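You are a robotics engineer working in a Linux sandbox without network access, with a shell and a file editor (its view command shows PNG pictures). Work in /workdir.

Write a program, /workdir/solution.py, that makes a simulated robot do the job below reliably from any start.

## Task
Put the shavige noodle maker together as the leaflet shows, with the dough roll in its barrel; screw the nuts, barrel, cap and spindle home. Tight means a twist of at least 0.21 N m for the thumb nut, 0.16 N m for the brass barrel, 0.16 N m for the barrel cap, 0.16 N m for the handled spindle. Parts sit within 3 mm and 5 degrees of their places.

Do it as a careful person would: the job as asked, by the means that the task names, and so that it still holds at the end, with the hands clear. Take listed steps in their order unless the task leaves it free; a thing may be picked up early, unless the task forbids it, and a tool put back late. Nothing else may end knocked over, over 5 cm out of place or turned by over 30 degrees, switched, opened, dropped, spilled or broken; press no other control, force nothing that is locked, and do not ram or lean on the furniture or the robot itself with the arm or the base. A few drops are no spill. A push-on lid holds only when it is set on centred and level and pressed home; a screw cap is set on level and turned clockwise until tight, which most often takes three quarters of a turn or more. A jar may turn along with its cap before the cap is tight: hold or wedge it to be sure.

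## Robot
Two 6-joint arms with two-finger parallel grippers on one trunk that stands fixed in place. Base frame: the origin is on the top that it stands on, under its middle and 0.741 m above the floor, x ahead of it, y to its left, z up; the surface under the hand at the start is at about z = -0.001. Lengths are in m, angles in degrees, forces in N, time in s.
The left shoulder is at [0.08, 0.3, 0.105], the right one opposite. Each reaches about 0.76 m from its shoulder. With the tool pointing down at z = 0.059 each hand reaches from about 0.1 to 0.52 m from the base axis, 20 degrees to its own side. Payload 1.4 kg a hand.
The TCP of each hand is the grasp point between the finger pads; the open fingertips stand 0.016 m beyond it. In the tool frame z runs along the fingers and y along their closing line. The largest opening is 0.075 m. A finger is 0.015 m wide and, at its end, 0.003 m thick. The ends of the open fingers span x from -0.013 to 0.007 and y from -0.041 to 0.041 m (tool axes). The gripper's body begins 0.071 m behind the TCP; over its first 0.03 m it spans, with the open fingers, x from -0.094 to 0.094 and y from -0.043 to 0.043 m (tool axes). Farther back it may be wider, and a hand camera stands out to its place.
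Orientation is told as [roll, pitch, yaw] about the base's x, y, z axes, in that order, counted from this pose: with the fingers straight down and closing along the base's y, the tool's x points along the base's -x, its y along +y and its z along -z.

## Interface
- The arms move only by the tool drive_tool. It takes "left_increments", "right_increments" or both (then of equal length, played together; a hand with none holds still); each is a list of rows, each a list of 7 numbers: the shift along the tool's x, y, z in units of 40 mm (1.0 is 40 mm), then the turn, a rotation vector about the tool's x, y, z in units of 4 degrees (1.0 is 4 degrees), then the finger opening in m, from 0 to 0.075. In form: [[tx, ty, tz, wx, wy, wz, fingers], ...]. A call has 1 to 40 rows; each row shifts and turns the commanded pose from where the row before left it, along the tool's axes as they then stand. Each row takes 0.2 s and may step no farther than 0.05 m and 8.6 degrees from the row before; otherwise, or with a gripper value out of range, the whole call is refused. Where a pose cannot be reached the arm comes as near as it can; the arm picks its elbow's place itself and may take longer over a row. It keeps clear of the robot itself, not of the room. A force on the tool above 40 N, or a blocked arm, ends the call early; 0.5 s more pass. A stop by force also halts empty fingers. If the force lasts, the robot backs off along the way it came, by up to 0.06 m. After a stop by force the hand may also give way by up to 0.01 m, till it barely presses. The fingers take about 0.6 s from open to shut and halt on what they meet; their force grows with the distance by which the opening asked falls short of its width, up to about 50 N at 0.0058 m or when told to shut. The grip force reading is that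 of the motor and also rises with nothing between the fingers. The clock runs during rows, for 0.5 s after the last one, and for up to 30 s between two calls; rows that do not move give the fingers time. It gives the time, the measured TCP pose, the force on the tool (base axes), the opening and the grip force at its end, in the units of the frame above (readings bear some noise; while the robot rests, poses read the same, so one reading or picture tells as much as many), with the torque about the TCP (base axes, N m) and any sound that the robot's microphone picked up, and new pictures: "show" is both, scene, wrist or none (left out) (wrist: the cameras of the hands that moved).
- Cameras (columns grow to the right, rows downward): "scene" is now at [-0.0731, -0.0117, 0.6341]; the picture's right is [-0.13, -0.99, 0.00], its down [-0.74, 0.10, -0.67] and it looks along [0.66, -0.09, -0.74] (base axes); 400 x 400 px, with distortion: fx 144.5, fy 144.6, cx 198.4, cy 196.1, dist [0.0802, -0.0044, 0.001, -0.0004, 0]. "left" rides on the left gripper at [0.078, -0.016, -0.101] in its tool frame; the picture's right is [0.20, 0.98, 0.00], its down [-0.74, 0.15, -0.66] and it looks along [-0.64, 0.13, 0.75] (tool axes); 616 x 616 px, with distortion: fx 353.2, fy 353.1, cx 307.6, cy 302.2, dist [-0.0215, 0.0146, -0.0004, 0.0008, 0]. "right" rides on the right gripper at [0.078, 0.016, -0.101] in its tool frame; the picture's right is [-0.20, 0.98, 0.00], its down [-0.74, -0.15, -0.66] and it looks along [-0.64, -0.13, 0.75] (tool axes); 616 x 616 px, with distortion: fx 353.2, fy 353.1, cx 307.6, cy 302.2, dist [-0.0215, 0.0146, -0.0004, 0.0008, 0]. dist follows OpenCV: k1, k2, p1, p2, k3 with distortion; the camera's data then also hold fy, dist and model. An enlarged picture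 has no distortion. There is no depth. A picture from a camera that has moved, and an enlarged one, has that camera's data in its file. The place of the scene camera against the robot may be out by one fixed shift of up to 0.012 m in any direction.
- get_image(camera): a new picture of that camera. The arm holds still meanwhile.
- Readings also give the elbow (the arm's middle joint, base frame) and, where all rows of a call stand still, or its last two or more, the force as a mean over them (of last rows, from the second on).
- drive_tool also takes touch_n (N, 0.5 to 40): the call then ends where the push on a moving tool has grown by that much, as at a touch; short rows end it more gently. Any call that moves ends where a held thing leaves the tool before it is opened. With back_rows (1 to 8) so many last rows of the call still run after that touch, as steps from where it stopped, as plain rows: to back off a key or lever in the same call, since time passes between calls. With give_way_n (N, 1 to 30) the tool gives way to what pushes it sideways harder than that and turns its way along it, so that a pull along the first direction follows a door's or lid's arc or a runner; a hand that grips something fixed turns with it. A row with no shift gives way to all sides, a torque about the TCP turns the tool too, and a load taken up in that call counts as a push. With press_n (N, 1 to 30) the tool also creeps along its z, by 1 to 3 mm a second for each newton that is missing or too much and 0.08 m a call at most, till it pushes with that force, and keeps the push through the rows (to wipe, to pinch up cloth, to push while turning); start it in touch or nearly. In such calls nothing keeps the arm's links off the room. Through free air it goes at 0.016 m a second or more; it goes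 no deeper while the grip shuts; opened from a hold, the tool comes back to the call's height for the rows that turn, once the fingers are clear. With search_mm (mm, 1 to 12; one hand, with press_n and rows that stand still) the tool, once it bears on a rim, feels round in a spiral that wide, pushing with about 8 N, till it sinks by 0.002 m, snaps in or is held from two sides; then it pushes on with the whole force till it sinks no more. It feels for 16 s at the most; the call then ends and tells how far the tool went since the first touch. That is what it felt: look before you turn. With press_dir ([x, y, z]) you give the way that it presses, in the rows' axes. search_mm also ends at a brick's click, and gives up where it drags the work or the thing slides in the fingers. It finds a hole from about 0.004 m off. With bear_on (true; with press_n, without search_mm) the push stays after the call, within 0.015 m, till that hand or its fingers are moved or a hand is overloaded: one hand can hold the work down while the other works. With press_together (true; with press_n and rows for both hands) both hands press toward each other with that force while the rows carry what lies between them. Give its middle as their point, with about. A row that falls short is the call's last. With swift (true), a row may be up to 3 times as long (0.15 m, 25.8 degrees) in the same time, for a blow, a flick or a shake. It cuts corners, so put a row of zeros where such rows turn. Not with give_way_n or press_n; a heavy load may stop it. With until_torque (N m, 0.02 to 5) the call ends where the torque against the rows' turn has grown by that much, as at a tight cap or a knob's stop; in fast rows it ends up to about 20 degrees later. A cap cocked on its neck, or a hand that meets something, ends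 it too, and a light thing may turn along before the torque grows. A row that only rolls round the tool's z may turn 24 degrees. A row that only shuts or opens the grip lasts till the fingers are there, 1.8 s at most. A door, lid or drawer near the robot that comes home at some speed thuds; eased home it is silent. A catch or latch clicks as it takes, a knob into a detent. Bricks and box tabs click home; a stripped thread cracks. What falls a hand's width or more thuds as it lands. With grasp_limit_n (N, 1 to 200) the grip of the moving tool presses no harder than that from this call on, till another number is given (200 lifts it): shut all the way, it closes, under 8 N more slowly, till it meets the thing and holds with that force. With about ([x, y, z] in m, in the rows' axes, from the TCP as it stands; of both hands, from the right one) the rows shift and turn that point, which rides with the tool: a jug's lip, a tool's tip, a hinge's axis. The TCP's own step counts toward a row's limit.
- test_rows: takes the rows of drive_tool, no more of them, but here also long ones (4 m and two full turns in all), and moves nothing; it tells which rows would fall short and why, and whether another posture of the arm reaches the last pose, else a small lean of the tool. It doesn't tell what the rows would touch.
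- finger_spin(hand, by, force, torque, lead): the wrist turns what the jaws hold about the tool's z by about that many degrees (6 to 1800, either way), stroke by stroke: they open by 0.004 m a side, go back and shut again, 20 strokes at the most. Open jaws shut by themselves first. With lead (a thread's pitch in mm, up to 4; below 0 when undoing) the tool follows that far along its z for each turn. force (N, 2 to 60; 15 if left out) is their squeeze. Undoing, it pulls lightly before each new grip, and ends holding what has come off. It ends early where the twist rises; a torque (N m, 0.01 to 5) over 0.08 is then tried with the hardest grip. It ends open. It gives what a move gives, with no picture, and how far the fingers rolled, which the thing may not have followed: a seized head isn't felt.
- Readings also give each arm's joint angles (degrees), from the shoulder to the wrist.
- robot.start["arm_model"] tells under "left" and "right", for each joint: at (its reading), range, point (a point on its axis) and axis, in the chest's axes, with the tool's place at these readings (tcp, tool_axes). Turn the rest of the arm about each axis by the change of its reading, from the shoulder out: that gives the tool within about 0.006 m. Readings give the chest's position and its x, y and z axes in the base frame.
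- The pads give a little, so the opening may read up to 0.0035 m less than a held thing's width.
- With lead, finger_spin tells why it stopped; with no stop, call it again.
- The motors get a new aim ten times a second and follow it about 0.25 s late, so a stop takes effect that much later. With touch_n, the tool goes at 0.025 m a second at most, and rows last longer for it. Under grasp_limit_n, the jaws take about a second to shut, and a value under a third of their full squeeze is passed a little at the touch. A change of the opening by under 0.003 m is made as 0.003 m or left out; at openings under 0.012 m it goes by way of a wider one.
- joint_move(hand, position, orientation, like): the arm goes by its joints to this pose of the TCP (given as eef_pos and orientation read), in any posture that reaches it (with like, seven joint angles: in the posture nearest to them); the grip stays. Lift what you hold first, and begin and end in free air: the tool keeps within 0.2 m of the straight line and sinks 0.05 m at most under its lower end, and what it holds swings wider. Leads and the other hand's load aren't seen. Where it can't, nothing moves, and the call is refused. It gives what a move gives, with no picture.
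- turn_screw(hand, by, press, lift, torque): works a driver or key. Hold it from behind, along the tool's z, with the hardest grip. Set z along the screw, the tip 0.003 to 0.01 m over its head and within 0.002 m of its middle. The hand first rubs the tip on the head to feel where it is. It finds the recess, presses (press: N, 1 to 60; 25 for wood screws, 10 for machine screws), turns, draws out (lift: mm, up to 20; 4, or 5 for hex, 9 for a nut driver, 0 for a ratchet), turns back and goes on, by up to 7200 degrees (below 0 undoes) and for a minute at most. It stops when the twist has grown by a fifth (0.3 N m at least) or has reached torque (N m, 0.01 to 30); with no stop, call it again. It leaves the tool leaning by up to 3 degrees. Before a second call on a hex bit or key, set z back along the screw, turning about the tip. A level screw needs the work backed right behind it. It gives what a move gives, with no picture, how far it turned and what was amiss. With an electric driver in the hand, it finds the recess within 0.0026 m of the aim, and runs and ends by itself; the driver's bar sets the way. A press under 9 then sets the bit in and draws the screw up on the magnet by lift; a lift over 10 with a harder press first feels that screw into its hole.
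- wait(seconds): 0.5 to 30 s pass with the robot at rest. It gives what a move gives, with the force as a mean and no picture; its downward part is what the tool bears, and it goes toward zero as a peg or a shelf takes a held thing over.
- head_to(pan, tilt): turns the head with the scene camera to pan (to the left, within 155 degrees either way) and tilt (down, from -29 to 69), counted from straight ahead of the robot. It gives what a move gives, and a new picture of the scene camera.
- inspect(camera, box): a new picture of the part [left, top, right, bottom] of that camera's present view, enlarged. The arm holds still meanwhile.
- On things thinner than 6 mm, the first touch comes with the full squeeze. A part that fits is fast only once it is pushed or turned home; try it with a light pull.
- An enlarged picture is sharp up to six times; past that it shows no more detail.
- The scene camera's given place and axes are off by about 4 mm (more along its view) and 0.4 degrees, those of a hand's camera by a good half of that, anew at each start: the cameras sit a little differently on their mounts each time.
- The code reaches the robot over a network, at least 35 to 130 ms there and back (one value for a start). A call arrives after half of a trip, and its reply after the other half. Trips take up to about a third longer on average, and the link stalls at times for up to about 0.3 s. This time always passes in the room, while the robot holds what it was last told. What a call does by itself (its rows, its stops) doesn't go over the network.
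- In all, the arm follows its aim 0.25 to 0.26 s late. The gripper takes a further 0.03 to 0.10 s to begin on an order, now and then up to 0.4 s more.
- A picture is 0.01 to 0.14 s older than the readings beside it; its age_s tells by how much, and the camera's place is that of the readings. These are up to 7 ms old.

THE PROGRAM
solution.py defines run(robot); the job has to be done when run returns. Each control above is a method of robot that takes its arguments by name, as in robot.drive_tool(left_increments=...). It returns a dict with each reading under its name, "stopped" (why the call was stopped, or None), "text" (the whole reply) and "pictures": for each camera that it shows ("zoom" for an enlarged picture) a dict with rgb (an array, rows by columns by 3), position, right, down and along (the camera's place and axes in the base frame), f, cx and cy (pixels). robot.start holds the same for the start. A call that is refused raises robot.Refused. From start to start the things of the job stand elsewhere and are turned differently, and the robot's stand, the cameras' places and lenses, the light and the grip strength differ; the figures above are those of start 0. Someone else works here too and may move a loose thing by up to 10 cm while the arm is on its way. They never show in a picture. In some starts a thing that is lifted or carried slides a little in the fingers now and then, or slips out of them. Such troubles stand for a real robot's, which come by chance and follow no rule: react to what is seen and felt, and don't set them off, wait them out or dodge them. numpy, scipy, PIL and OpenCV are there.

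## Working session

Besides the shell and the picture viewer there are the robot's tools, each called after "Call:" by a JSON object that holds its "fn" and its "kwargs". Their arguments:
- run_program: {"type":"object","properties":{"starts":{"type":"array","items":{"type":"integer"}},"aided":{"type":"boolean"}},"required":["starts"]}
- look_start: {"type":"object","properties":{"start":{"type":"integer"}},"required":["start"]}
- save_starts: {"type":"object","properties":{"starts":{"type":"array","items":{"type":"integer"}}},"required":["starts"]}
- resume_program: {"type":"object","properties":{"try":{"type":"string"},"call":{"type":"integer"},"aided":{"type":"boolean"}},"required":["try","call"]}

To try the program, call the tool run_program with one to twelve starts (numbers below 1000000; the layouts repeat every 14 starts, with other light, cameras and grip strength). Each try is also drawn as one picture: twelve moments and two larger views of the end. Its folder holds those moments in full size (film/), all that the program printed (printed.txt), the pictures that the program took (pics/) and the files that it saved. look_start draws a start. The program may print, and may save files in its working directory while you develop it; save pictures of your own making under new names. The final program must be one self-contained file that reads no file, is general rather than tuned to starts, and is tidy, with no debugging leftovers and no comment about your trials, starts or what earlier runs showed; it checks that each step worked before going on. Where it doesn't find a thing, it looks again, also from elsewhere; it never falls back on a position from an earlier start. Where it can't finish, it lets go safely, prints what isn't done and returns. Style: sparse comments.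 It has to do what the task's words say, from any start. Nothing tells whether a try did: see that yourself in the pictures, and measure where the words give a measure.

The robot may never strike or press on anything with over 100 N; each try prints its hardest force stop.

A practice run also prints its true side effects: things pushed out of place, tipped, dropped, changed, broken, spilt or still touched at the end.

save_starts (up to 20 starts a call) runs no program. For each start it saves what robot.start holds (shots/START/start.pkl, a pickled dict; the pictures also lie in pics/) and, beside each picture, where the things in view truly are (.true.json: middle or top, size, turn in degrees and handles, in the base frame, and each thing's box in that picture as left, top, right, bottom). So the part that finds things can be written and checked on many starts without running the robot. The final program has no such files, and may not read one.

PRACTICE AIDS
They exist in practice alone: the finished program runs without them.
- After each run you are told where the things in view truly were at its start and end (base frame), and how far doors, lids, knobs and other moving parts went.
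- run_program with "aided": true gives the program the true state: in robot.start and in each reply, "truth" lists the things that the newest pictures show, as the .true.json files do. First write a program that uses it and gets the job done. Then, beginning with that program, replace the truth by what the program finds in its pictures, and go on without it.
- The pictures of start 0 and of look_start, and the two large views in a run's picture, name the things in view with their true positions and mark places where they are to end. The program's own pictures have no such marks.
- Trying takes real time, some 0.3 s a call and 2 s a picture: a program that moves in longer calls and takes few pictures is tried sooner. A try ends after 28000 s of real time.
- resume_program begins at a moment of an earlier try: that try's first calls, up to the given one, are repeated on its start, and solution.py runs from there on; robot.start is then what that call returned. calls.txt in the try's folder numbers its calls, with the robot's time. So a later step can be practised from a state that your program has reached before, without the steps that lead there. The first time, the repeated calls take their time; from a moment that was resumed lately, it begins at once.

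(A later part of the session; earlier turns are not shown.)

```bash
cd /workdir/dev && cat b_solids.py c_shapes.py d_vision.py f_body.py
```

```text
from a_geom import *


class Turned:
    """A solid of revolution. Profile rows: radius and height in mm, and how well that rim shows."""

    def __init__(self, profile, at=np.eye(4), flank=1.0):
        profile = np.array(profile, float)
        self.r, self.z, self.weight = profile[:, 0] * MM, profile[:, 1] * MM, profile[:, 2]
        self.dr, self.dz = np.roll(self.r, -1) - self.r, np.roll(self.z, -1) - self.z
        self.normal = unit(np.c_[self.dz, -self.dr])
        self.at, self.back, self.flank = at, inv(at), flank
        self.middle = Z * (self.z.max() + self.z.min()) / 2
        self.reach = np.hypot(self.r.max(), np.ptp(self.z) / 2)

    def ring(self, r, z, angle):
        r, z, angle = np.broadcast_arrays(r, z, angle)
        return apply(self.at, np.c_[r * np.cos(angle), r * np.sin(angle), z])

    def edges(self, eye, step):
        """Rows of point, tangent and weight along the rims and flanks."""
        eye, rows = apply(self.back, eye), [np.zeros((0, 7))]
        lift = 2e-5 * unit(self.normal + np.roll(self.normal, 1, 0))
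        for k in np.flatnonzero(self.weight):
            n = int(np.clip(2 * np.pi * self.r[k] / step, 10, 160))
            angle = np.arange(n) * 2 * np.pi / n
            along = np.c_[-np.sin(angle), np.cos(angle), 0 * angle] @ self.at[:3, :3].T
            rows.append(np.c_[self.ring(self.r[k] + lift[k, 0], self.z[k] + lift[k, 1], angle), along,
                              np.full(n, self.weight[k])])
        for k in np.flatnonzero((self.dz > 2.5 * MM) & (self.flank > 0)):
            nr, nz = self.normal[k]
            cos = (nr * self.r[k] - nz * (eye[2] - self.z[k])) / (nr * np.hypot(*eye[:2]) + 1e-12)
            if abs(cos) < 1:
                n = max(2, int(self.dz[k] * np.hypot(*eye[:2]) / norm(eye) / step))
                s = (np.arange(n) + 0.5) / n
                for sign in (-1, 1):
                    p = self.ring(self.r[k] + s * self.dr[k] + 2e-5, self.z[k] + s * self.dz[k],
                                  heading(eye) + sign * np.arccos(cos))
                    rows.append(np.c_[p, np.tile(unit(p[-1] - p[0]), (n, 1)), np.full(n, self.flank)])
        return np.vstack(rows)

    def hides(self, eye, points):
        p = apply(self.back, points)
        d = apply(self.back, eye) - p
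        hidden = norm(np.cross(p - self.middle, unit(d)), axis=1) < self.reach
        p, d = p[hidden].T[..., None], d[hidden].T[..., None]
        flat = self.dz == 0
        with np.errstate(all="ignore"):
            t = (self.z[flat] - p[2]) / d[2]
            s = (np.hypot(p[0] + t * d[0], p[1] + t * d[1]) - self.r[flat]) / self.dr[flat]
            hit = ((t > 0) & (t < 1) & (s >= 0) & (s <= 1)).any(1)
            z, dz, slope = self.z[~flat], self.dz[~flat], self.dr[~flat] / self.dz[~flat]
            r, dr = self.r[~flat] + slope * (p[2] - z), slope * d[2]
            a, b = d[0] ** 2 + d[1] ** 2 - dr ** 2, p[0] * d[0] + p[1] * d[1] - r * dr
            root = np.sqrt(b ** 2 - a * (p[0] ** 2 + p[1] ** 2 - r ** 2))
            for t in ((root - b) / a, (-root - b) / a):
                s = (p[2] + t * d[2] - z) / dz
                hit |= ((t > 0) & (t < 1) & (s >= 0) & (s <= 1)).any(1)
        hidden[hidden] = hit
        return hidden

    def skin(self, step):
        rings = []
        for r, z, dr, dz, out in zip(self.r, self.z, self.dr, self.dz, 1e-4 * self.normal):
            n = int(np.ceil(np.hypot(dr, dz) / step)) if r + dr / 2 > 0 else 0
            for s in (np.arange(n) + 0.5) / max(n, 1):
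                m = max(4, int(2 * np.pi * (r + s * dr) / step))
                rings.append(self.ring(r + s * dr + out[0], z + s * dz + out[1], np.arange(m) * 2 * np.pi / m))
        return np.vstack(rings)

    def distance(self, points):
        p = apply(self.back, points)
        r, z = np.hypot(p[..., :1], p[..., 1:2]) - self.r, p[..., 2:] - self.z
        s = np.clip((r * self.dr + z * self.dz) / (self.dr ** 2 + self.dz ** 2), 0, 1)
        crossings = ((z >= 0) != (z >= self.dz)) & ((r * self.dz - z * self.dr) * self.dz < 0)
        return np.hypot(r - s * self.dr, z - s * self.dz).min(-1) * (1 - 2 * (crossings.sum(-1) % 2))


class Block:
    """A convex solid from its corners in mm; lines name the pairs of corners whose edges show."""

    def __init__(self, corners, at=np.eye(4), lines=()):
        self.corners = apply(at, np.array(corners, float) * MM)
        hull = ConvexHull(self.corners)
        self.planes, self.faces, self.lines = np.unique(hull.equations.round(7), axis=0), hull.simplices, lines

    def edges(self, eye, step):
        rows = [np.zeros((0, 7))]
        for line in self.lines:
            a, b = self.corners[list(line)]
            n = max(2, int(norm(b - a) / step))
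            p = a + np.outer((np.arange(n) + 0.5) / n, b - a)
            rows.append(np.c_[p + 2e-3 * (p - self.corners.mean(0)), np.tile(unit(b - a), (n, 1)), np.ones(n)])
        return np.vstack(rows)

    def hides(self, eye, points):
        near, far = points @ self.planes[:, :3].T + self.planes[:, 3], self.planes @ np.r_[eye, 1]
        t = near / np.where(near == far, 1e-12, near - far)
        enter, leave = np.where(near > 0, t, 0).max(1), np.where(far > 0, t, 1).min(1)
        return (enter < leave) & ~((near > 0) & (far > 0)).any(1)

    def skin(self, step):
        points = [self.corners]
        for a, b, c in self.corners[self.faces]:
            n = int(max(norm(b - a), norm(c - a), norm(c - b)) / step) + 1
            i, j = np.triu_indices(n + 1)
            points.append(a + np.outer(i / n, b - a) + np.outer(1 - j / n, c - a))
        points = np.vstack(points)
        return points[np.unique(np.round(points / step), axis=0, return_index=True)[1]]

    def distance(self, points):
        return (points @ self.planes[:, :3].T + self.planes[:, 3]).max(-1)


class Group:
    """Solids set at a pose within a larger body."""

    def __init__(self, solids, at):
        self.solids, self.at, self.back = solids, at, inv(at)

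    def edges(self, eye, step):
        rows = np.vstack([s.edges(apply(self.back, eye), step) for s in self.solids])
        return np.c_[apply(self.at, rows[:, :3]), rows[:, 3:6] @ self.at[:3, :3].T, rows[:, 6]]

    def hides(self, eye, points):
        return hidden([(self.solids, self.at)], eye, points)


def box(xs, ys, zs):
    return [(x, y, z) for x in xs for y in ys for z in zs]


def hidden(bodies, eye, points):
    """Which points lie behind one of the bodies, given as (solids, pose)."""
    mask = np.zeros(len(points), bool)
    for solids, pose in bodies:
        back = inv(pose)
        local_eye, local = apply(back, eye), apply(back, points)
        for solid in solids:
            mask[~mask] = solid.hides(local_eye, local[~mask])
    return mask
from b_solids import *

THIRDS = [frame(R=rot(Z * a * DEG)) for a in (0, 120, 240)]
STUDS = [T @ frame((0.066, 0, 0)) for T in THIRDS]
ACROSS = frame((0, 0, 0.0665), rot(Y * np.pi / 2))
SHAPES = {
    "base": [Turned([(0, 0, 0), (84, 0, 0), (85, 1.3, .4), (85, 10, 1), (83, 12, .5), (0, 12, 0)]),
             Turned([(32.1, 12.1, .4), (36.8, 12.1, .3), (36.8, 15.3, 0), (36.2, 16, .5), (33.6, 16, .5),
                     (32.1, 14.4, .5)], flank=0)]
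    + [Turned([(0, 12.1, 0), (4, 12.1, .5), (4, 77.5, 0), (0, 77.5, 0)], T, .7) for T in STUDS]
    + [Turned([(0, 77.5, 0), (4, 77.5, 3), (4, 93, 0), (3, 95, 3), (0, 95, 0)], T, 3) for T in STUDS],
    "cup": [Turned([(0, 0, 0), (29.5, 0, 0), (31, 1.6, .5), (31, 29.2, .4), (30.4, 30, 1), (29, 30, .5),
                    (28.3, 29.2, .4), (28.3, 2.7, 0), (0, 2.7, 0)], flank=.3)],
    "leg": [Turned([(4.65, 0, 0), (11.4, 0, 0), (12, 0.6, 1), (12, 59.3, .5), (11.4, 60, .5), (6.15, 60, .5),
                    (4.65, 58.5, 1)])],
    "collar": [Turned([(18, 0, 0), (29.7, 0.3, 1), (29.7, 8, 1), (24.6, 8, 0), (24.6, 19, .3), (24, 20, .5),
                       (22.4, 20, .3), (21.2, 19, .5), (21.2, 16, 0), (18, 16, .5)])]
    + [Turned([(4.8, 0.3, .5), (13, 0.3, 1), (13, 7.4, 1), (12.4, 8, 0), (5.4, 8, 0), (4.8, 7.4, 2)], T) for T in STUDS]
    + [Block(box((28, 57), (-8.8, 8.8), (0.3, 7.2)), T, [(0, 4), (1, 5), (2, 6), (3, 7)]) for T in THIRDS],
    "nut": [Turned([(4.4, 0, 0), (9, 0, 0), (9, 5, 0), (13.8, 5.5, .3), (13.8, 15.2, .2), (13.27, 16, 1), (4.85, 16, .6),
                    (4.4, 15.4, .6)], flank=.2)],
    "sieve": [Turned([(0, 0, 0), (19.5, 0, 0), (20.5, 1, .4), (20.5, 12, 1), (17.5, 12, .5), (17.5, 3, 0), (0, 3, 0)],
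                     flank=.2)],
    "barrel": [Turned([(26, 0, .5), (29.3, 0.2, 1), (29.3, 12.3, .5), (28.6, 12.5, 0), (28.6, 15.2, 0), (27.9, 16, .5),
                       (24.5, 16.1, .5), (24.5, 74.5, 0), (24, 75, 1), (22.5, 75, .5), (21.5, 74, 1),
                       (21.5, 12, 0), (26, 12, 0)])],
    "dough": [Turned([(0, 0, 0), (18, 0, 1), (19, 5, 0), (19, 31, 0), (18, 36, 1), (0, 36, 0)])],
    "piston": [Turned([(0, 0, 0), (19, 0, 0), (20.5, 1.5, 1), (20.5, 13, 1), (19.5, 14, .5), (0, 14, 0)]),
               Turned([(0, 14, 0), (7, 14, 0), (7, 24.5, 1), (6, 25.5, 1), (0, 25.5, 0)], flank=.2)],
    "cap": [Turned([(26, 0, .5), (29.3, 0.7, 1), (29.3, 20.5, .4), (28.9, 21, 0), (28.9, 24.2, .6), (28.2, 25, 1),
                    (12, 25, .2), (12, 40.2, .6), (11.3, 41, 1), (8, 41, .5), (6.65, 39.3, 1), (6.65, 21, 0),
                    (26, 21, 0)])],
    "holder": [Turned([(0, 0, 0), (25.75, 0.5, 1), (25.75, 35, 1), (24.75, 36, 0), (7.75, 36, .5), (6.75, 35, 1),
                       (6.75, 6, 0), (0, 6, 0)])],
    "spindle": [Turned([(0, -52, 0), (5, -52, 1), (7.5, -48.75, 0), (8.3, -31, 0), (7, -10, 0), (7, 10, 0), (8.3, 31, 0),
                        (7.5, 48.75, 0), (5, 52, 1), (0, 52, 0)], ACROSS),
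                Turned([(0, 0, 0), (5, 0, 1), (6, 1, 0), (6, 56.5, 0), (10, 56.5, 1), (10, 75, .5), (8, 77, .5),
                        (0, 77, 0)], flank=.7)],
    "saucer": [Turned([(0, 0, 0), (40, 0, .3), (40, 4, 1), (0, 4, 0)], flank=0)],
    "plate": [Block(box((-42, 42), (-107, 107), (-10, 4))), Block(box((-36, 36), (-100, 100), (0, 20)))],
}
from c_shapes import *


class View:
    """An undistorted picture, the pose of its camera and the bodies that may stand in the way."""

    BINS = 12

    def __init__(self, rgb, f, centre, pose, screens=(), valid=None):
        self.rgb, self.f, self.centre, self.pose = rgb, f, np.array(centre, float), pose
        self.screens = list(screens)
        self.valid = np.ones(rgb.shape[:2], bool) if valid is None else valid
        smooth = cv2.GaussianBlur(np.sqrt(rgb.astype(np.float32) + 8), (0, 0), 0.8)
        self.gx, self.gy = (cv2.Scharr(smooth, cv2.CV_32F, k, 1 - k) / 32 for k in (1, 0))
        self.grain = max(0.03, np.median(norm(self.gx[::3, ::3], axis=2)[self.valid[::3, ::3]]))
        self.maps = {}

    def behind(self, screens):
        twin = copy.copy(self)
        twin.screens = self.screens + screens
        return twin

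    def project(self, points):
        c = (points - self.pose[:3, 3]) @ self.pose[:3, :3]
        return c[..., :2] / np.maximum(c[..., 2:], 1e-4) * self.f + self.centre

    def on_plane(self, pixels, z):
        x = (np.asarray(pixels, float) - self.centre) / self.f
        rays = np.concatenate([x, np.ones_like(x[..., :1])], -1) @ self.pose[:3, :3].T
        return self.pose[:3, 3] + rays * (z - self.pose[2, 3]) / rays[..., 2:]

    def sees(self, points):
        u, v = np.round(self.project(points)).astype(int).T
        seen = (u > 2) & (v > 2) & (u < self.valid.shape[1] - 3) & (v < self.valid.shape[0] - 3)
        seen[seen] = self.valid[v[seen], u[seen]]
        seen[seen] = ~hidden(self.screens, self.pose[:3, 3], points[seen])
        return seen

    def edge_maps(self, cell):
        """For each direction, how near an edge of that direction is, on a grid of cell pixels."""
        if cell not in self.maps:
            xx, yy, xy = (cv2.GaussianBlur(cv2.transform(a * b, np.ones((1, 3))), (0, 0), 0.7) for a, b in
                          ((self.gx, self.gx), (self.gy, self.gy), (self.gx, self.gy)))
            power, angle = cv2.cartToPolar(xx - yy, 2 * xy)
            strength, maps = power / (power + float(4.5 * self.grain) ** 2), []
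            for k in range(self.BINS):
                m = strength * np.exp(4 * np.cos(angle - 2 * np.pi * k / self.BINS) - 4)
                m = cv2.dilate(m, np.ones((cell | 1, cell | 1)))[::cell, ::cell]
                maps.append(np.pad(cv2.GaussianBlur(m, (0, 0), 0.8), 1))
            self.maps[cell] = np.array(maps)
        return self.maps[cell]

    def edges_across(self, pixels, normals, reach):
        """Offsets and strengths of the edges met along each normal."""
        steps = np.arange(-reach - 1, reach + 2)
        where = (pixels[:, None] + steps[:, None] * normals[:, None]).astype(np.float32)
        gx, gy = (cv2.remap(g, where, None, cv2.INTER_LINEAR) for g in (self.gx, self.gy))
        nx, ny = normals.T[..., None, None]
        across, along = norm(gx * nx + gy * ny, axis=2), norm(gy * nx - gx * ny, axis=2)
        a, b, c = across[:, :-2], across[:, 1:-1], across[:, 2:]
        power = np.maximum(b ** 2 - 4 * along[:, 1:-1] ** 2, 0) * (b > a) * (b >= c)
        offsets = steps[1:-1] + np.clip((c - a) / np.maximum(4 * b - 2 * a - 2 * c, 1e-6), -0.5, 0.5)
        return offsets, power / (power + (3 * self.grain) ** 2)


class Outline:
    """The edges of a body as one view should show them."""

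    def __init__(self, solids, pose, view, spacing=5):
        eye = view.pose[:3, 3]
        local_eye = apply(inv(pose), eye)
        rows = np.vstack([s.edges(local_eye, spacing * norm(local_eye) / view.f) for s in solids])
        rows = rows[~hidden([(solids, np.eye(4))], local_eye, rows[:, :3])]
        self.whole = rows[:, 6].sum()
        rows = rows[view.sees(apply(pose, rows[:, :3]))]
        self.points, self.weights = apply(pose, rows[:, :3]), rows[:, 6]
        self.pixels = view.project(self.points)
        along = view.project(self.points + 1e-5 * rows[:, 3:6] @ pose[:3, :3].T) - self.pixels
        self.normals = unit(along[:, ::-1] * [1, -1])
        self.bins = np.round(heading(self.normals.T) / np.pi * View.BINS).astype(int) % View.BINS
        moves = [*np.eye(3)] + [np.cross(axis, self.points - pose[:3, 3]) for axis in np.eye(3)]
        self.flow = np.stack([(view.project(self.points + 1e-6 * m) - self.pixels) / 1e-6 for m in moves], -1)


class Fit:
    """A body's pose pulled onto the edges in some views.

    score is the share of its unhidden edges that the pictures show, seen the share that is unhidden,
    and info the inverse covariance that the pictures give for a twist of the pose.
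    """

    def __init__(self, solids, pose, prior, views, widths=(4, 1.6, 0.8), start=None):
        self.pose = pose if start is None else start
        self.score, self.seen, self.info = 0.0, 0.0, np.zeros((6, 6))
        stiffness = inv(prior + 1e-12 * np.eye(6))
        for width in widths:
            lines = [(Outline(solids, self.pose, v), v) for v in views]
            whole = sum(o.whole for o, _ in lines)
            lines = [(o, v) for o, v in lines if len(o.weights) > 5]
            if not lines:
                self.score = self.seen = 0.0
                return
            found = [v.edges_across(o.pixels, o.normals, int(3 * width) + 2) for o, v in lines]
            offsets, strengths = (np.vstack(column) for column in zip(*found))
            slope = np.vstack([np.einsum("nk,nkj->nj", o.normals, o.flow) for o, _ in lines])
            weights = np.concatenate([o.weights for o, _ in lines])
            trust = min(1.0, 60 / weights.sum())
            away, twist = gap(pose, self.pose), np.zeros(6)
            for sigma in np.maximum(width * np.array([1, 1, 0.85, 0.7, 0.6, 0.5, 0.5]), 0.7):
                misses = offsets - (slope @ twist)[:, None]
                likely = strengths * np.exp(-0.5 * (misses / sigma) ** 2)
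                total = likely.sum(1)
                pull = weights * trust / (total + 0.15) / max(sigma / 1.4, 0.7) ** 2
                self.info = slope.T @ (slope * (pull * total)[:, None])
                push = slope.T @ (pull * (likely * misses).sum(1)) - stiffness @ (away + twist)
                twist = twist + np.linalg.solve(self.info + stiffness, push)
            self.pose = nudged(self.pose, twist)
            misses = offsets - (slope @ twist)[:, None]
            self.score = np.average((strengths * np.exp(-0.5 * (misses / 1.3) ** 2)).max(1), weights=weights)
            self.seen = weights.sum() / whole


def spread(shift, turn):
    """A covariance from deviations in mm and degrees, one for all axes or one for each."""
    return np.diag(np.r_[np.ones(3) * shift * MM, np.ones(3) * turn * DEG] ** 2)


def slide(solids, pose, prior, view, cell, keep):
    """The best places for a body's outline when it is slid over the picture, as (score, pose)."""
    line = Outline(solids, pose, view, 3 + cell)
    if len(line.weights) < 8:
        return []
    pick = slice(None, None, len(line.weights) // 260 + 1)
    flow = np.average(line.flow, 0, line.weights)
    scatter = flow @ prior @ flow.T + np.eye(2)
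    limit = np.minimum(3 * np.sqrt(np.diag(scatter)), 300) // cell + 1
    grid = cell * np.stack(np.meshgrid(*(np.arange(-n, n + 1) for n in limit)), -1)
    far = np.einsum("...i,ij,...j", grid, inv(scatter), grid)
    gain, near = prior @ flow.T @ inv(scatter), far < 10
    maps = view.edge_maps(cell)
    where = (line.pixels[pick, :, None] + line.flow[pick] @ gain @ grid[near].T) / cell + 1.5
    u, v = (np.clip(where[:, k], 0, maps.shape[2 - k] - 1).astype(int) for k in (0, 1))
    score = np.zeros(far.shape)
    score[near] = np.average(maps[line.bins[pick, None], v, u], 0, line.weights[pick]) * (1 - 0.008 * far[near])
    peaks = np.argwhere((score == ndimage.maximum_filter(score, 5)) & (score > 0.75 * score.max()))
    peaks = sorted(map(tuple, peaks), key=lambda at: -score[at])[:keep]
    return [(score[at], nudged(pose, gain @ grid[at])) for at in peaks]


def locate(solids, guesses, prior, views, cell=4, keep=3):
    """The best fit of a body near any of the guessed poses."""
    starts = [(score, guess, start) for guess in guesses
              for score, start in slide(solids, guess, prior, views[0], cell, keep)]
    starts = sorted(starts, key=lambda s: -s[0])[:keep] or [(0, guesses[0], guesses[0])]
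    widths = (1.2 * cell, 0.6 * cell, 1.4, 0.8)
    return max((Fit(solids, guess, prior, views, widths, start) for _, guess, start in starts),
               key=lambda fit: fit.score)
from e_chain import *


def finger(side):
    tip = [(5.8, 0, 16), (5.8, 2.5, 16), (-4.7, 0, 16), (-4.7, 2.5, 16)]
    knee = [(5.9, 0, -10.7), (5.9, 7.5, -10.7), (-17.6, 0, 1.2), (-17.6, 6, 1.2)]
    root = [(12, 5.7, -52), (6.1, 24.6, -52), (-77, 5.7, -52), (-77, 19.7, -52)]
    pieces = [(tip + knee, [(0, 1), (0, 2), (1, 5), (2, 6)]), (knee + root, [(2, 6)]),
              (box((-91, 12), (5, 33), (-68, -52)), [])]
    return [Block(np.multiply(corners, (1, side, 1)), lines=lines) for corners, lines in pieces]


def beads(a, b, radius, count):
    return np.c_[np.linspace(a, b, count), np.full(count, radius)]


def dots(solids, steps):
    return np.vstack([np.insert(s.skin(step * MM), 3, step * MM / 6, 1) for s, step in zip(solids, steps)])


OPEN = 0.075
TIP = 0.012 * Z
FINGERS = {side: finger(side) for side in (-1, 1)}
PALM = [Block(box((-91, 9), (-46, 46), (-80, -60))), Block(box((-100, -12), (-32, 32), (-190, -80)))]
FINGER_DOTS = {side: dots(FINGERS[side], (6, 11, 16)) for side in FINGERS}
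PALM_DOTS = dots(PALM[:1], (16,))
POLE = np.vstack([beads((0, 0, 0.02), (0, 0, 0.08), 0.062, 3), beads((0, 0, 0.1), (-0.02, 0, 0.6), 0.04, 14)])


def gripper(tool, width):
    return [(FINGERS[side], tool @ frame(Y * side * width / 2)) for side in FINGERS] + [(PALM, tool)]


def carried(poses, balls):
    """Balls (x, y, z, radius) as they lie for each of the poses."""
    centres = balls[:, :3] @ np.swapaxes(poses[..., :3, :3], -1, -2) + poses[..., None, :3, 3]
    return np.concatenate([centres, np.broadcast_to(balls[:, 3:], centres.shape[:-1] + (1,))], -1)


def apart(a, b):
    """The least distance between two sets of balls."""
    p, q = a[..., :3], np.swapaxes(b[..., :3], -1, -2)
    squares = (p ** 2).sum(-1, keepdims=True) + (q ** 2).sum(-2, keepdims=True) - 2 * p @ q
    return (np.sqrt(np.maximum(squares, 0)) - a[..., 3:] - b[..., None, :, 3]).min((-1, -2))


class Hull:
    """The room that one arm takes up, as balls."""

    def __init__(self, chain, camera):
        self.chain = chain
        foot, shoulder, elbow, wrist, side, roll = chain.points
        self.links = [np.vstack([beads(foot * (1, 1, 0.2), foot, 0.042, 3), beads(shoulder, shoulder, 0.052, 1)]),
                      beads(shoulder, elbow, 0.04, 9),
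                      np.vstack([beads(elbow, elbow + 0.06 * Z, 0.046, 3), beads(elbow + 0.06 * Z, wrist, 0.036, 9)]),
                      beads(wrist + 0.03 * X, side + 0.03 * Z, 0.043, 3),
                      beads(chain.wrist, roll + 0.03 * X, 0.036, 3)]
        self.lens = np.vstack([beads(camera + (0.01, 0, -0.011), camera, 0.021, 1),
                               beads(camera, (-0.02, 0, -0.115), 0.009, 7),
                               beads((-0.086, 0, -0.09), (-0.086, 0, -0.105), 0.022, 2)])

    def hand(self, width):
        fingers = [FINGER_DOTS[side] + (0, side * width / 2, 0, 0) for side in FINGERS]
        return np.vstack(fingers + [PALM_DOTS, self.lens])

    def balls(self, q, hand):
        """The balls of each link and, last, those of the hand."""
        links = self.chain.links(q)
        poses = [links[..., k, :, :] for k in range(5)] + [links[..., 5, :, :] @ self.chain.home]
        return [carried(pose, balls) for pose, balls in zip(poses, self.links + [hand])]
```

```bash
cd /workdir/dev && cat h_bench.py i_sight.py
```

```text
from g_arm import *


class Thing:
    def __init__(self, kind, pose):
        self.kind, self.solids, self.pose = kind, SHAPES[kind], pose
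        self.skin = SKINS[kind]
        self.middle = (self.skin.max(0) + self.skin.min(0)) / 2 * Z
        self.reach = norm(self.skin - self.middle, axis=1).max()

    @property
    def centre(self):
        return apply(self.pose, self.middle)


SKINS = {kind: np.vstack([s.skin(6 * MM) for s in solids]) for kind, solids in SHAPES.items()}
HULLS = {kind: [p[ConvexHull(p).vertices] for p in (s.skin(3 * MM) for s in solids)] for kind, solids in SHAPES.items()}
PERIODS = {"base": 120, "collar": 120, "spindle": 180}


class Bench:
    """What is known of the table and the things on it, and the ways of the arms among them."""

    FAR = 0.03
    CELL = 0.008

    def __init__(self, robot):
        self.robot, self.table = robot, 0.0
        self.arms = [Arm(robot, side) for side in ("left", "right")]
        self.plates = [Thing("plate", frame(arm.chain.points[0] * (1, 1, 0))) for arm in self.arms]
        self.things, self.clutter, self.corner = list(self.plates), np.ones((2, 2, 2)), np.zeros(3)
        self.lens, self.scene_fix = robot.start["pictures"]["scene"], np.eye(4)

    def room(self, balls, skip=()):
        """For each set of balls, how far it keeps from the things, counted up to FAR."""
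        flat, owner = balls.reshape(-1, 4), np.repeat(np.arange(len(balls)), balls.shape[1])
        room = ndimage.map_coordinates(self.clutter, (flat[:, :3] - self.corner).T / self.CELL, order=1, mode="nearest")
        room, low, high = (room - flat[:, 3]).reshape(len(balls), -1).min(1, initial=self.FAR), flat.min(0), flat.max(0)
        for thing in self.things:
            centre, reach = thing.centre, thing.reach + self.FAR
            if thing in skip or norm(np.clip(centre, low[:3], high[:3]) - centre) > reach + high[3]:
                continue
            near = np.flatnonzero(abs(flat[:, 2] - centre[2]) < reach + flat[:, 3])
            near = near[norm(flat[near, :3] - centre, axis=1) < reach + flat[near, 3]]
            local = apply(inv(thing.pose), flat[near, :3]) + Z * 0.006 * (thing.kind == "saucer")
            for solid in thing.solids:
                np.minimum.at(room, owner[near], solid.distance(local) - flat[near, 3])
        return room

    def clearance(self, arm, q, hand, skip=(), alone=False):
        """For each row of joint angles, the least distance to anything; the fingertips may come closer to the table."""
        result, other = np.full(len(q), -1.0), self.arms[arm is self.arms[0]]
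        fixed = [POLE] + other.hull.balls(other.q, other.hull.hand(other.width)[::-9])[:1 if alone else 6]
        reached = np.flatnonzero(arm.chain.margin(q - arm.offsets) > 1.5 * DEG)
        for rows in np.array_split(reached, len(reached) // 64 + 1) if len(reached) else ():
            links = arm.hull.balls(q[rows], hand)
            balls = np.concatenate(links[2:], 1)
            outer = np.concatenate(links[3:5] + [links[5][:, hand[:, 3] > 2 * MM], links[5][:, ::12]], 1)
            heights = balls[..., 2] - balls[..., 3] - self.table
            heights[:, -len(hand):] += 0.006 * (norm(hand[:, :3], axis=1) < 0.05)
            result[rows] = np.min([self.room(balls, skip), heights.min(1),
                                   apart(outer, np.concatenate(links[:2], 1)) + 0.004,
                                   apart(np.concatenate([links[2], outer], 1), np.vstack(fixed)) + 0.004], 0)
        return result

    def hand(self, arm):
        """The balls of a hand with what it holds."""
        balls = arm.hull.hand(arm.width if arm.load else arm.opening)
        if arm.load:
            balls = np.vstack([balls, np.insert(apply(arm.load.grip, arm.load.skin[::3]), 3, 2 * MM, 1)])
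        return balls

    def route(self, arm, goal):
        """Joint angles to pass on the way to goal, keeping well clear but for the two ends."""
        hand, skip = self.hand(arm), [arm.load]
        if arm.chain.margin(goal - arm.offsets) < 1.5 * DEG:
            raise Trouble("a pose is out of reach")
        ends = np.array([arm.q, goal])
        places, slack = arm.chain.forward(ends)[:, :3, 3], self.clearance(arm, ends, hand, skip)

        def passable(q):
            points = arm.chain.forward(q)[:, :3, 3]
            away = norm(points[:, None] - places, axis=2)
            good = points[:, 2] > np.minimum(self.table + 0.11, (places[:, 2] - 0.02 + 0.6 * away).min(1))
            need = np.minimum(0.022, (slack - 0.003 + 0.15 * away).min(1))
            good[good] = self.clearance(arm, q[good], hand, skip) >= need[good]
            return good

        def joined(a, b):
            way = np.linspace(a, b, int(norm((b - a) * [1, 1, 1, .6, .6, .4]) / (2.5 * DEG)) + 2)
            return passable(way[3::7]).all() and passable(way).all()

        if joined(*ends):
            return ends[1:]
        trees, rng = [[ends[:1]], [ends[1:]]], np.random.default_rng(0)
        vias = np.array([arm.chain.raised(q, height) for height in (0.04, 0.1, 0.18) for q in ends])
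        for scale in (10, 20, 30, 45, 60, 60):
            vias = vias[passable(vias) & (abs(arm.chain.inverse(arm.chain.forward(vias)) - vias).max(1) < 1e-3)]
            for via in vias[:14]:
                ways = [next((np.vstack([way, via]) for way in sorted(tree, key=lambda w: norm(w[-1] - via))[:4]
                              if joined(way[-1], via)), None) for tree in trees]
                if all(way is not None for way in ways):
                    way = [*ways[0], *ways[1][-2::-1]]
                    for k in range(len(way) - 2, 0, -1):
                        if len(way) > 3 and joined(way[k - 1], way[k + 1]):
                            del way[k]
                    return way[1:]
                for tree, way in zip(trees, ways):
                    tree += [] if way is None else [way]
            vias = np.linspace(*ends, 80) + rng.normal(0, scale * DEG, (80, 6)) * [.6, 1, 1, 1, .5, .5]
            vias = vias[norm(vias[:, None] - ends, axis=2).sum(1).argsort()]
        raise Trouble("no clear way for the %s arm" % arm.side)

    def travel(self, arm, goal):
        arm.follow(self.route(arm, goal))

    def escape(self, arm, tool, least=5):
        """Joint angles, a centimetre apart, that lead from a tool pose out into the open."""
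        start, back, options = arm.chain.inverse(tool), -tool[:3, 2], []
        if np.isnan(start).any():
            raise Trouble("a pose is out of reach")
        for direction in (Z, unit(Z + back), back, unit(back * (1, 1, 0.1))):
            way = [start]
            for _ in range(12):
                q = arm.chain.inverse(shifted(arm.chain.forward(way[-1]), 0.01 * direction))
                way.append(q if arm.chain.margin(q - arm.offsets) > 3 * DEG else arm.chain.raised(way[-1], 0.01))
            room = self.clearance(arm, np.array(way), self.hand(arm), [arm.load])
            end = least + np.minimum(room[least:], 0.012).argmax()
            loss = np.maximum(min(room[0], 0.004) - room[:end + 1], 0).sum() + 0.2 * max(0.012 - room[end], 0)
            options.append((loss, way[:end + 1]))
            if loss < 0.5 * MM:
                break
        return min(options, key=lambda option: option[0])[1]

    def close_in(self, arm, tool, least=5):
        way = self.escape(arm, tool, least)
        if abs(way[-1] - arm.q).max() > 6 * DEG:
            self.travel(arm, way[-1])
        arm.follow(way[::-1], 0.45)

    def withdraw(self, arm):
        arm.follow(self.escape(arm, arm.tool)[1:], 0.5)

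    def raw_pixels(self, arm, points):
        lens = arm.lens if arm else self.lens
        c = apply(inv(arm.tool @ arm.mount if arm else self.scene_fix @ camera_pose(lens)), points)
        x = np.clip(c[:, :2] / np.maximum(c[:, 2:], 0.01), -2, 2)
        r2 = (x ** 2).sum(1, keepdims=True)
        return x * (1 + lens["dist"][0] * r2 + lens["dist"][1] * r2 ** 2) * lens["f"] + [lens["cx"], lens["cy"]]

    def look(self, arm, points):
        """An enlarged view of the points, by the camera of that arm or, for None, the scene camera."""
        size = len((arm.lens if arm else self.lens)["rgb"])
        u = np.clip(self.raw_pixels(arm, points), 0, size)
        half = max(np.ptp(u, axis=0).max() / 2, size / 12)
        middle = np.clip((u.max(0) + u.min(0)) / 2, half, size - half)
        corners = [int(round(v)) for v in np.r_[middle - half, middle + half]]
        picture = self.robot.inspect(camera=arm.side if arm else "scene", box=corners)["pictures"]["zoom"]
        if arm:
            arm.note(camera_pose(picture) @ inv(arm.given_mount))
        pose = arm.tool @ arm.mount if arm else self.scene_fix @ camera_pose(picture)
        return View(picture["rgb"], picture["f"], (picture["cx"], picture["cy"]), pose,
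                    gripper(arm.tool, arm.width) if arm else [])
from h_bench import *


def around(things, margin):
    points = np.vstack([apply(thing.pose, thing.skin[::5]) for thing in things])
    return np.vstack([points + margin * axis for axis in np.vstack([np.eye(3), -np.eye(3)])])


def in_line(eye, a, b):
    rays = np.array([a.centre, b.centre]) - eye
    return norm(unit(rays[0]) - unit(rays[1])) < ((a.reach, b.reach) / norm(rays, axis=1)).sum()


class Sight(Bench):
    """Measuring things with the cameras, and the arms' errors with them."""

    def __init__(self, robot):
        super().__init__(robot)
        self.built, self.sightings, self.fingers = [], [], {}

    @property
    def base(self):
        return self.built[0]

    def match(self, thing, view, prior, guesses=(), anchor=None):
        """Fit a thing near any of the guesses or, without them, from where it is thought to be; nothing is moved."""
        eye = view.pose[:3, 3]
        view = view.behind([(t.solids, t.pose) for t in self.things if t is not thing and in_line(eye, t, thing)])
        if not len(guesses):
            return Fit(thing.solids, thing.pose if anchor is None else anchor, prior, [view], start=thing.pose)
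        scale = view.f / norm(thing.centre - eye) * np.sqrt(prior[:2, :2].max())
        return locate(thing.solids, guesses, prior, [view], int(np.clip(scale / 7, 2, 8)))

    def shift(self, things, pose):
        change = pose @ inv(things[0].pose)
        for thing in things:
            thing.pose = change @ thing.pose

    def viewpoints(self, arm, point, near, far, lowest, count=600):
        """Joint angles from which the hand's camera has the point well in its picture."""
        rng = np.random.default_rng(1)
        yaw = heading(point - arm.chain.points[0]) + rng.uniform(-110, 110, count) * DEG
        axes = grip_axes(yaw, rng.uniform(-20, 45, count) * DEG) @ rot(np.outer(rng.uniform(-30, 30, count) * DEG, X))
        seen = apply(arm.mount, np.outer(rng.uniform(near, far, count), unit(np.array([0, -0.42, 1]))))
        poses = frame(point - np.einsum("nij,nj->ni", axes, seen), axes)
        q = arm.chain.inverse(poses[poses[:, 2, 3] > self.table + lowest])
        q = q[arm.chain.margin(q) > 7 * DEG]
        return q[self.clearance(arm, q, self.hand(arm), [arm.load]) >= self.FAR]

    def sight_base(self, arm, prior):
        view = self.look(arm, around([self.base], 2 * prior[0, 0] ** 0.5))
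        fit = self.match(self.base, view, prior, [self.base.pose])
        self.debug("base", view, [self.base], fit)
        if fit.score > 0.5 and fit.seen > 0.4:
            scatter = inv(fit.info + inv(spread(30, 10))) + spread(0.4, 0.15)
            self.sightings.append((arm, arm.links + arm.sag if arm else None, inv(view.pose) @ fit.pose,
                                   inv(np.linalg.cholesky(scatter))))
            self.reconcile()
            return True
        return False

    def sight_fingers(self, arm):
        view = self.look(arm, apply(arm.tool, np.array(box((-25, 12), (-50, 50), (-15, 22))) * MM))
        view.screens, tip = [], arm.tool @ frame(TIP)
        fit = locate([Group(*body) for body in gripper(frame(-TIP), arm.width)[:2]], [tip], spread(3, 0.2), [view])
        self.log("fingers", fit.score, apply(inv(tip), fit.pose[:3, 3]) / MM)
        if fit.score > 0.5:
            self.fingers.setdefault(arm, []).append(apply(inv(view.pose), fit.pose[:3, 3]))

    def reconcile(self):
        """Solve for the poses of base, scene camera and arms, the joints' offsets and the cameras' mounts."""
        arm_sizes = [np.array([12, 5, 3, 0.4, 0.8, 0.5]) * TWIST, np.array([0, 0.4, 0.6, 2.5, 2, 2]) * DEG,
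                     np.array([2.3, 2, 2.5, 0.2, 0.2, 0.2]) * TWIST]
        sizes = np.array([(30, 30, 30, 0, 0, 6) * TWIST, (6, 6, 6, 0.3, 0.3, 0.3) * TWIST] + 2 * arm_sizes)
        base, scene = frame(self.base.pose[:3, 3], rot(Z * heading(self.base.pose[:3, 0]))), camera_pose(self.lens)

        def misses(x):
            twists = x.reshape(sizes.shape) * sizes
            self.base.pose, self.scene_fix = nudged(base, twists[0]), nudged(scene, twists[1]) @ inv(scene)
            for arm, (stand, offsets, mount) in zip(self.arms, (twists[2:5], twists[5:])):
                arm.offsets, arm.mount = offsets, nudged(arm.given_mount, mount)
                arm.chain.stand = nudged(frame(arm.chain.points[0]), stand) @ frame(-arm.chain.points[0])
            cameras = {None: iter([self.scene_fix @ scene] * len(self.sightings))}
            for arm in {s[0] for s in self.sightings} - {None}:
                q = np.array([s[1] for s in self.sightings if s[0] is arm]) + arm.offsets
                cameras[arm] = iter(arm.chain.forward(q) @ arm.mount)
            return np.concatenate([x] + [weight @ gap(self.base.pose, next(cameras[arm]) @ seen)
                                         for arm, _, seen, weight in self.sightings]
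                                  + [(apply(arm.mount, np.median(tips, 0)) - TIP) / (0.3 * MM)
                                     for arm, tips in self.fingers.items()])

        left = misses(least_squares(misses, np.zeros(sizes.size), method="lm", xtol=1e-4).x)
        self.log("reconcile", left[48:48 + 6 * len(self.sightings)].reshape(-1, 6).std(0), self.base.pose[:3, 3] / MM)
        self.table = self.base.pose[2, 3]
        for plate, arm in zip(self.plates, self.arms):
            plate.pose = arm.chain.stand @ frame(arm.chain.points[0] * (1, 1, 0))

    def calibrate(self, arm):
        choices = self.viewpoints(arm, self.base.centre - 0.02 * Z, 0.21, 0.5, 0.15, 1500)
        visited, good = [], 0
        while good < 8 and len(visited) < min(14, len(choices)):
            novelty = norm(choices[:, None] - (visited or [arm.q]), axis=2).min(1)
            visited.append(choices[novelty.argmax() if visited else novelty.argmin()])
            self.travel(arm, visited[-1])
            if len(self.fingers.get(arm, ())) < 5:
                self.sight_fingers(arm)
            good += self.sight_base(arm, spread(13, 3) if good < 2 else spread(6, 1.5))
        if good < 4:
            raise Trouble("the %s hand's camera does not find the base" % arm.side)
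        self.log(arm.side, "offsets", arm.offsets / DEG, "mount", gap(arm.given_mount, arm.mount)[:3] / MM)
```

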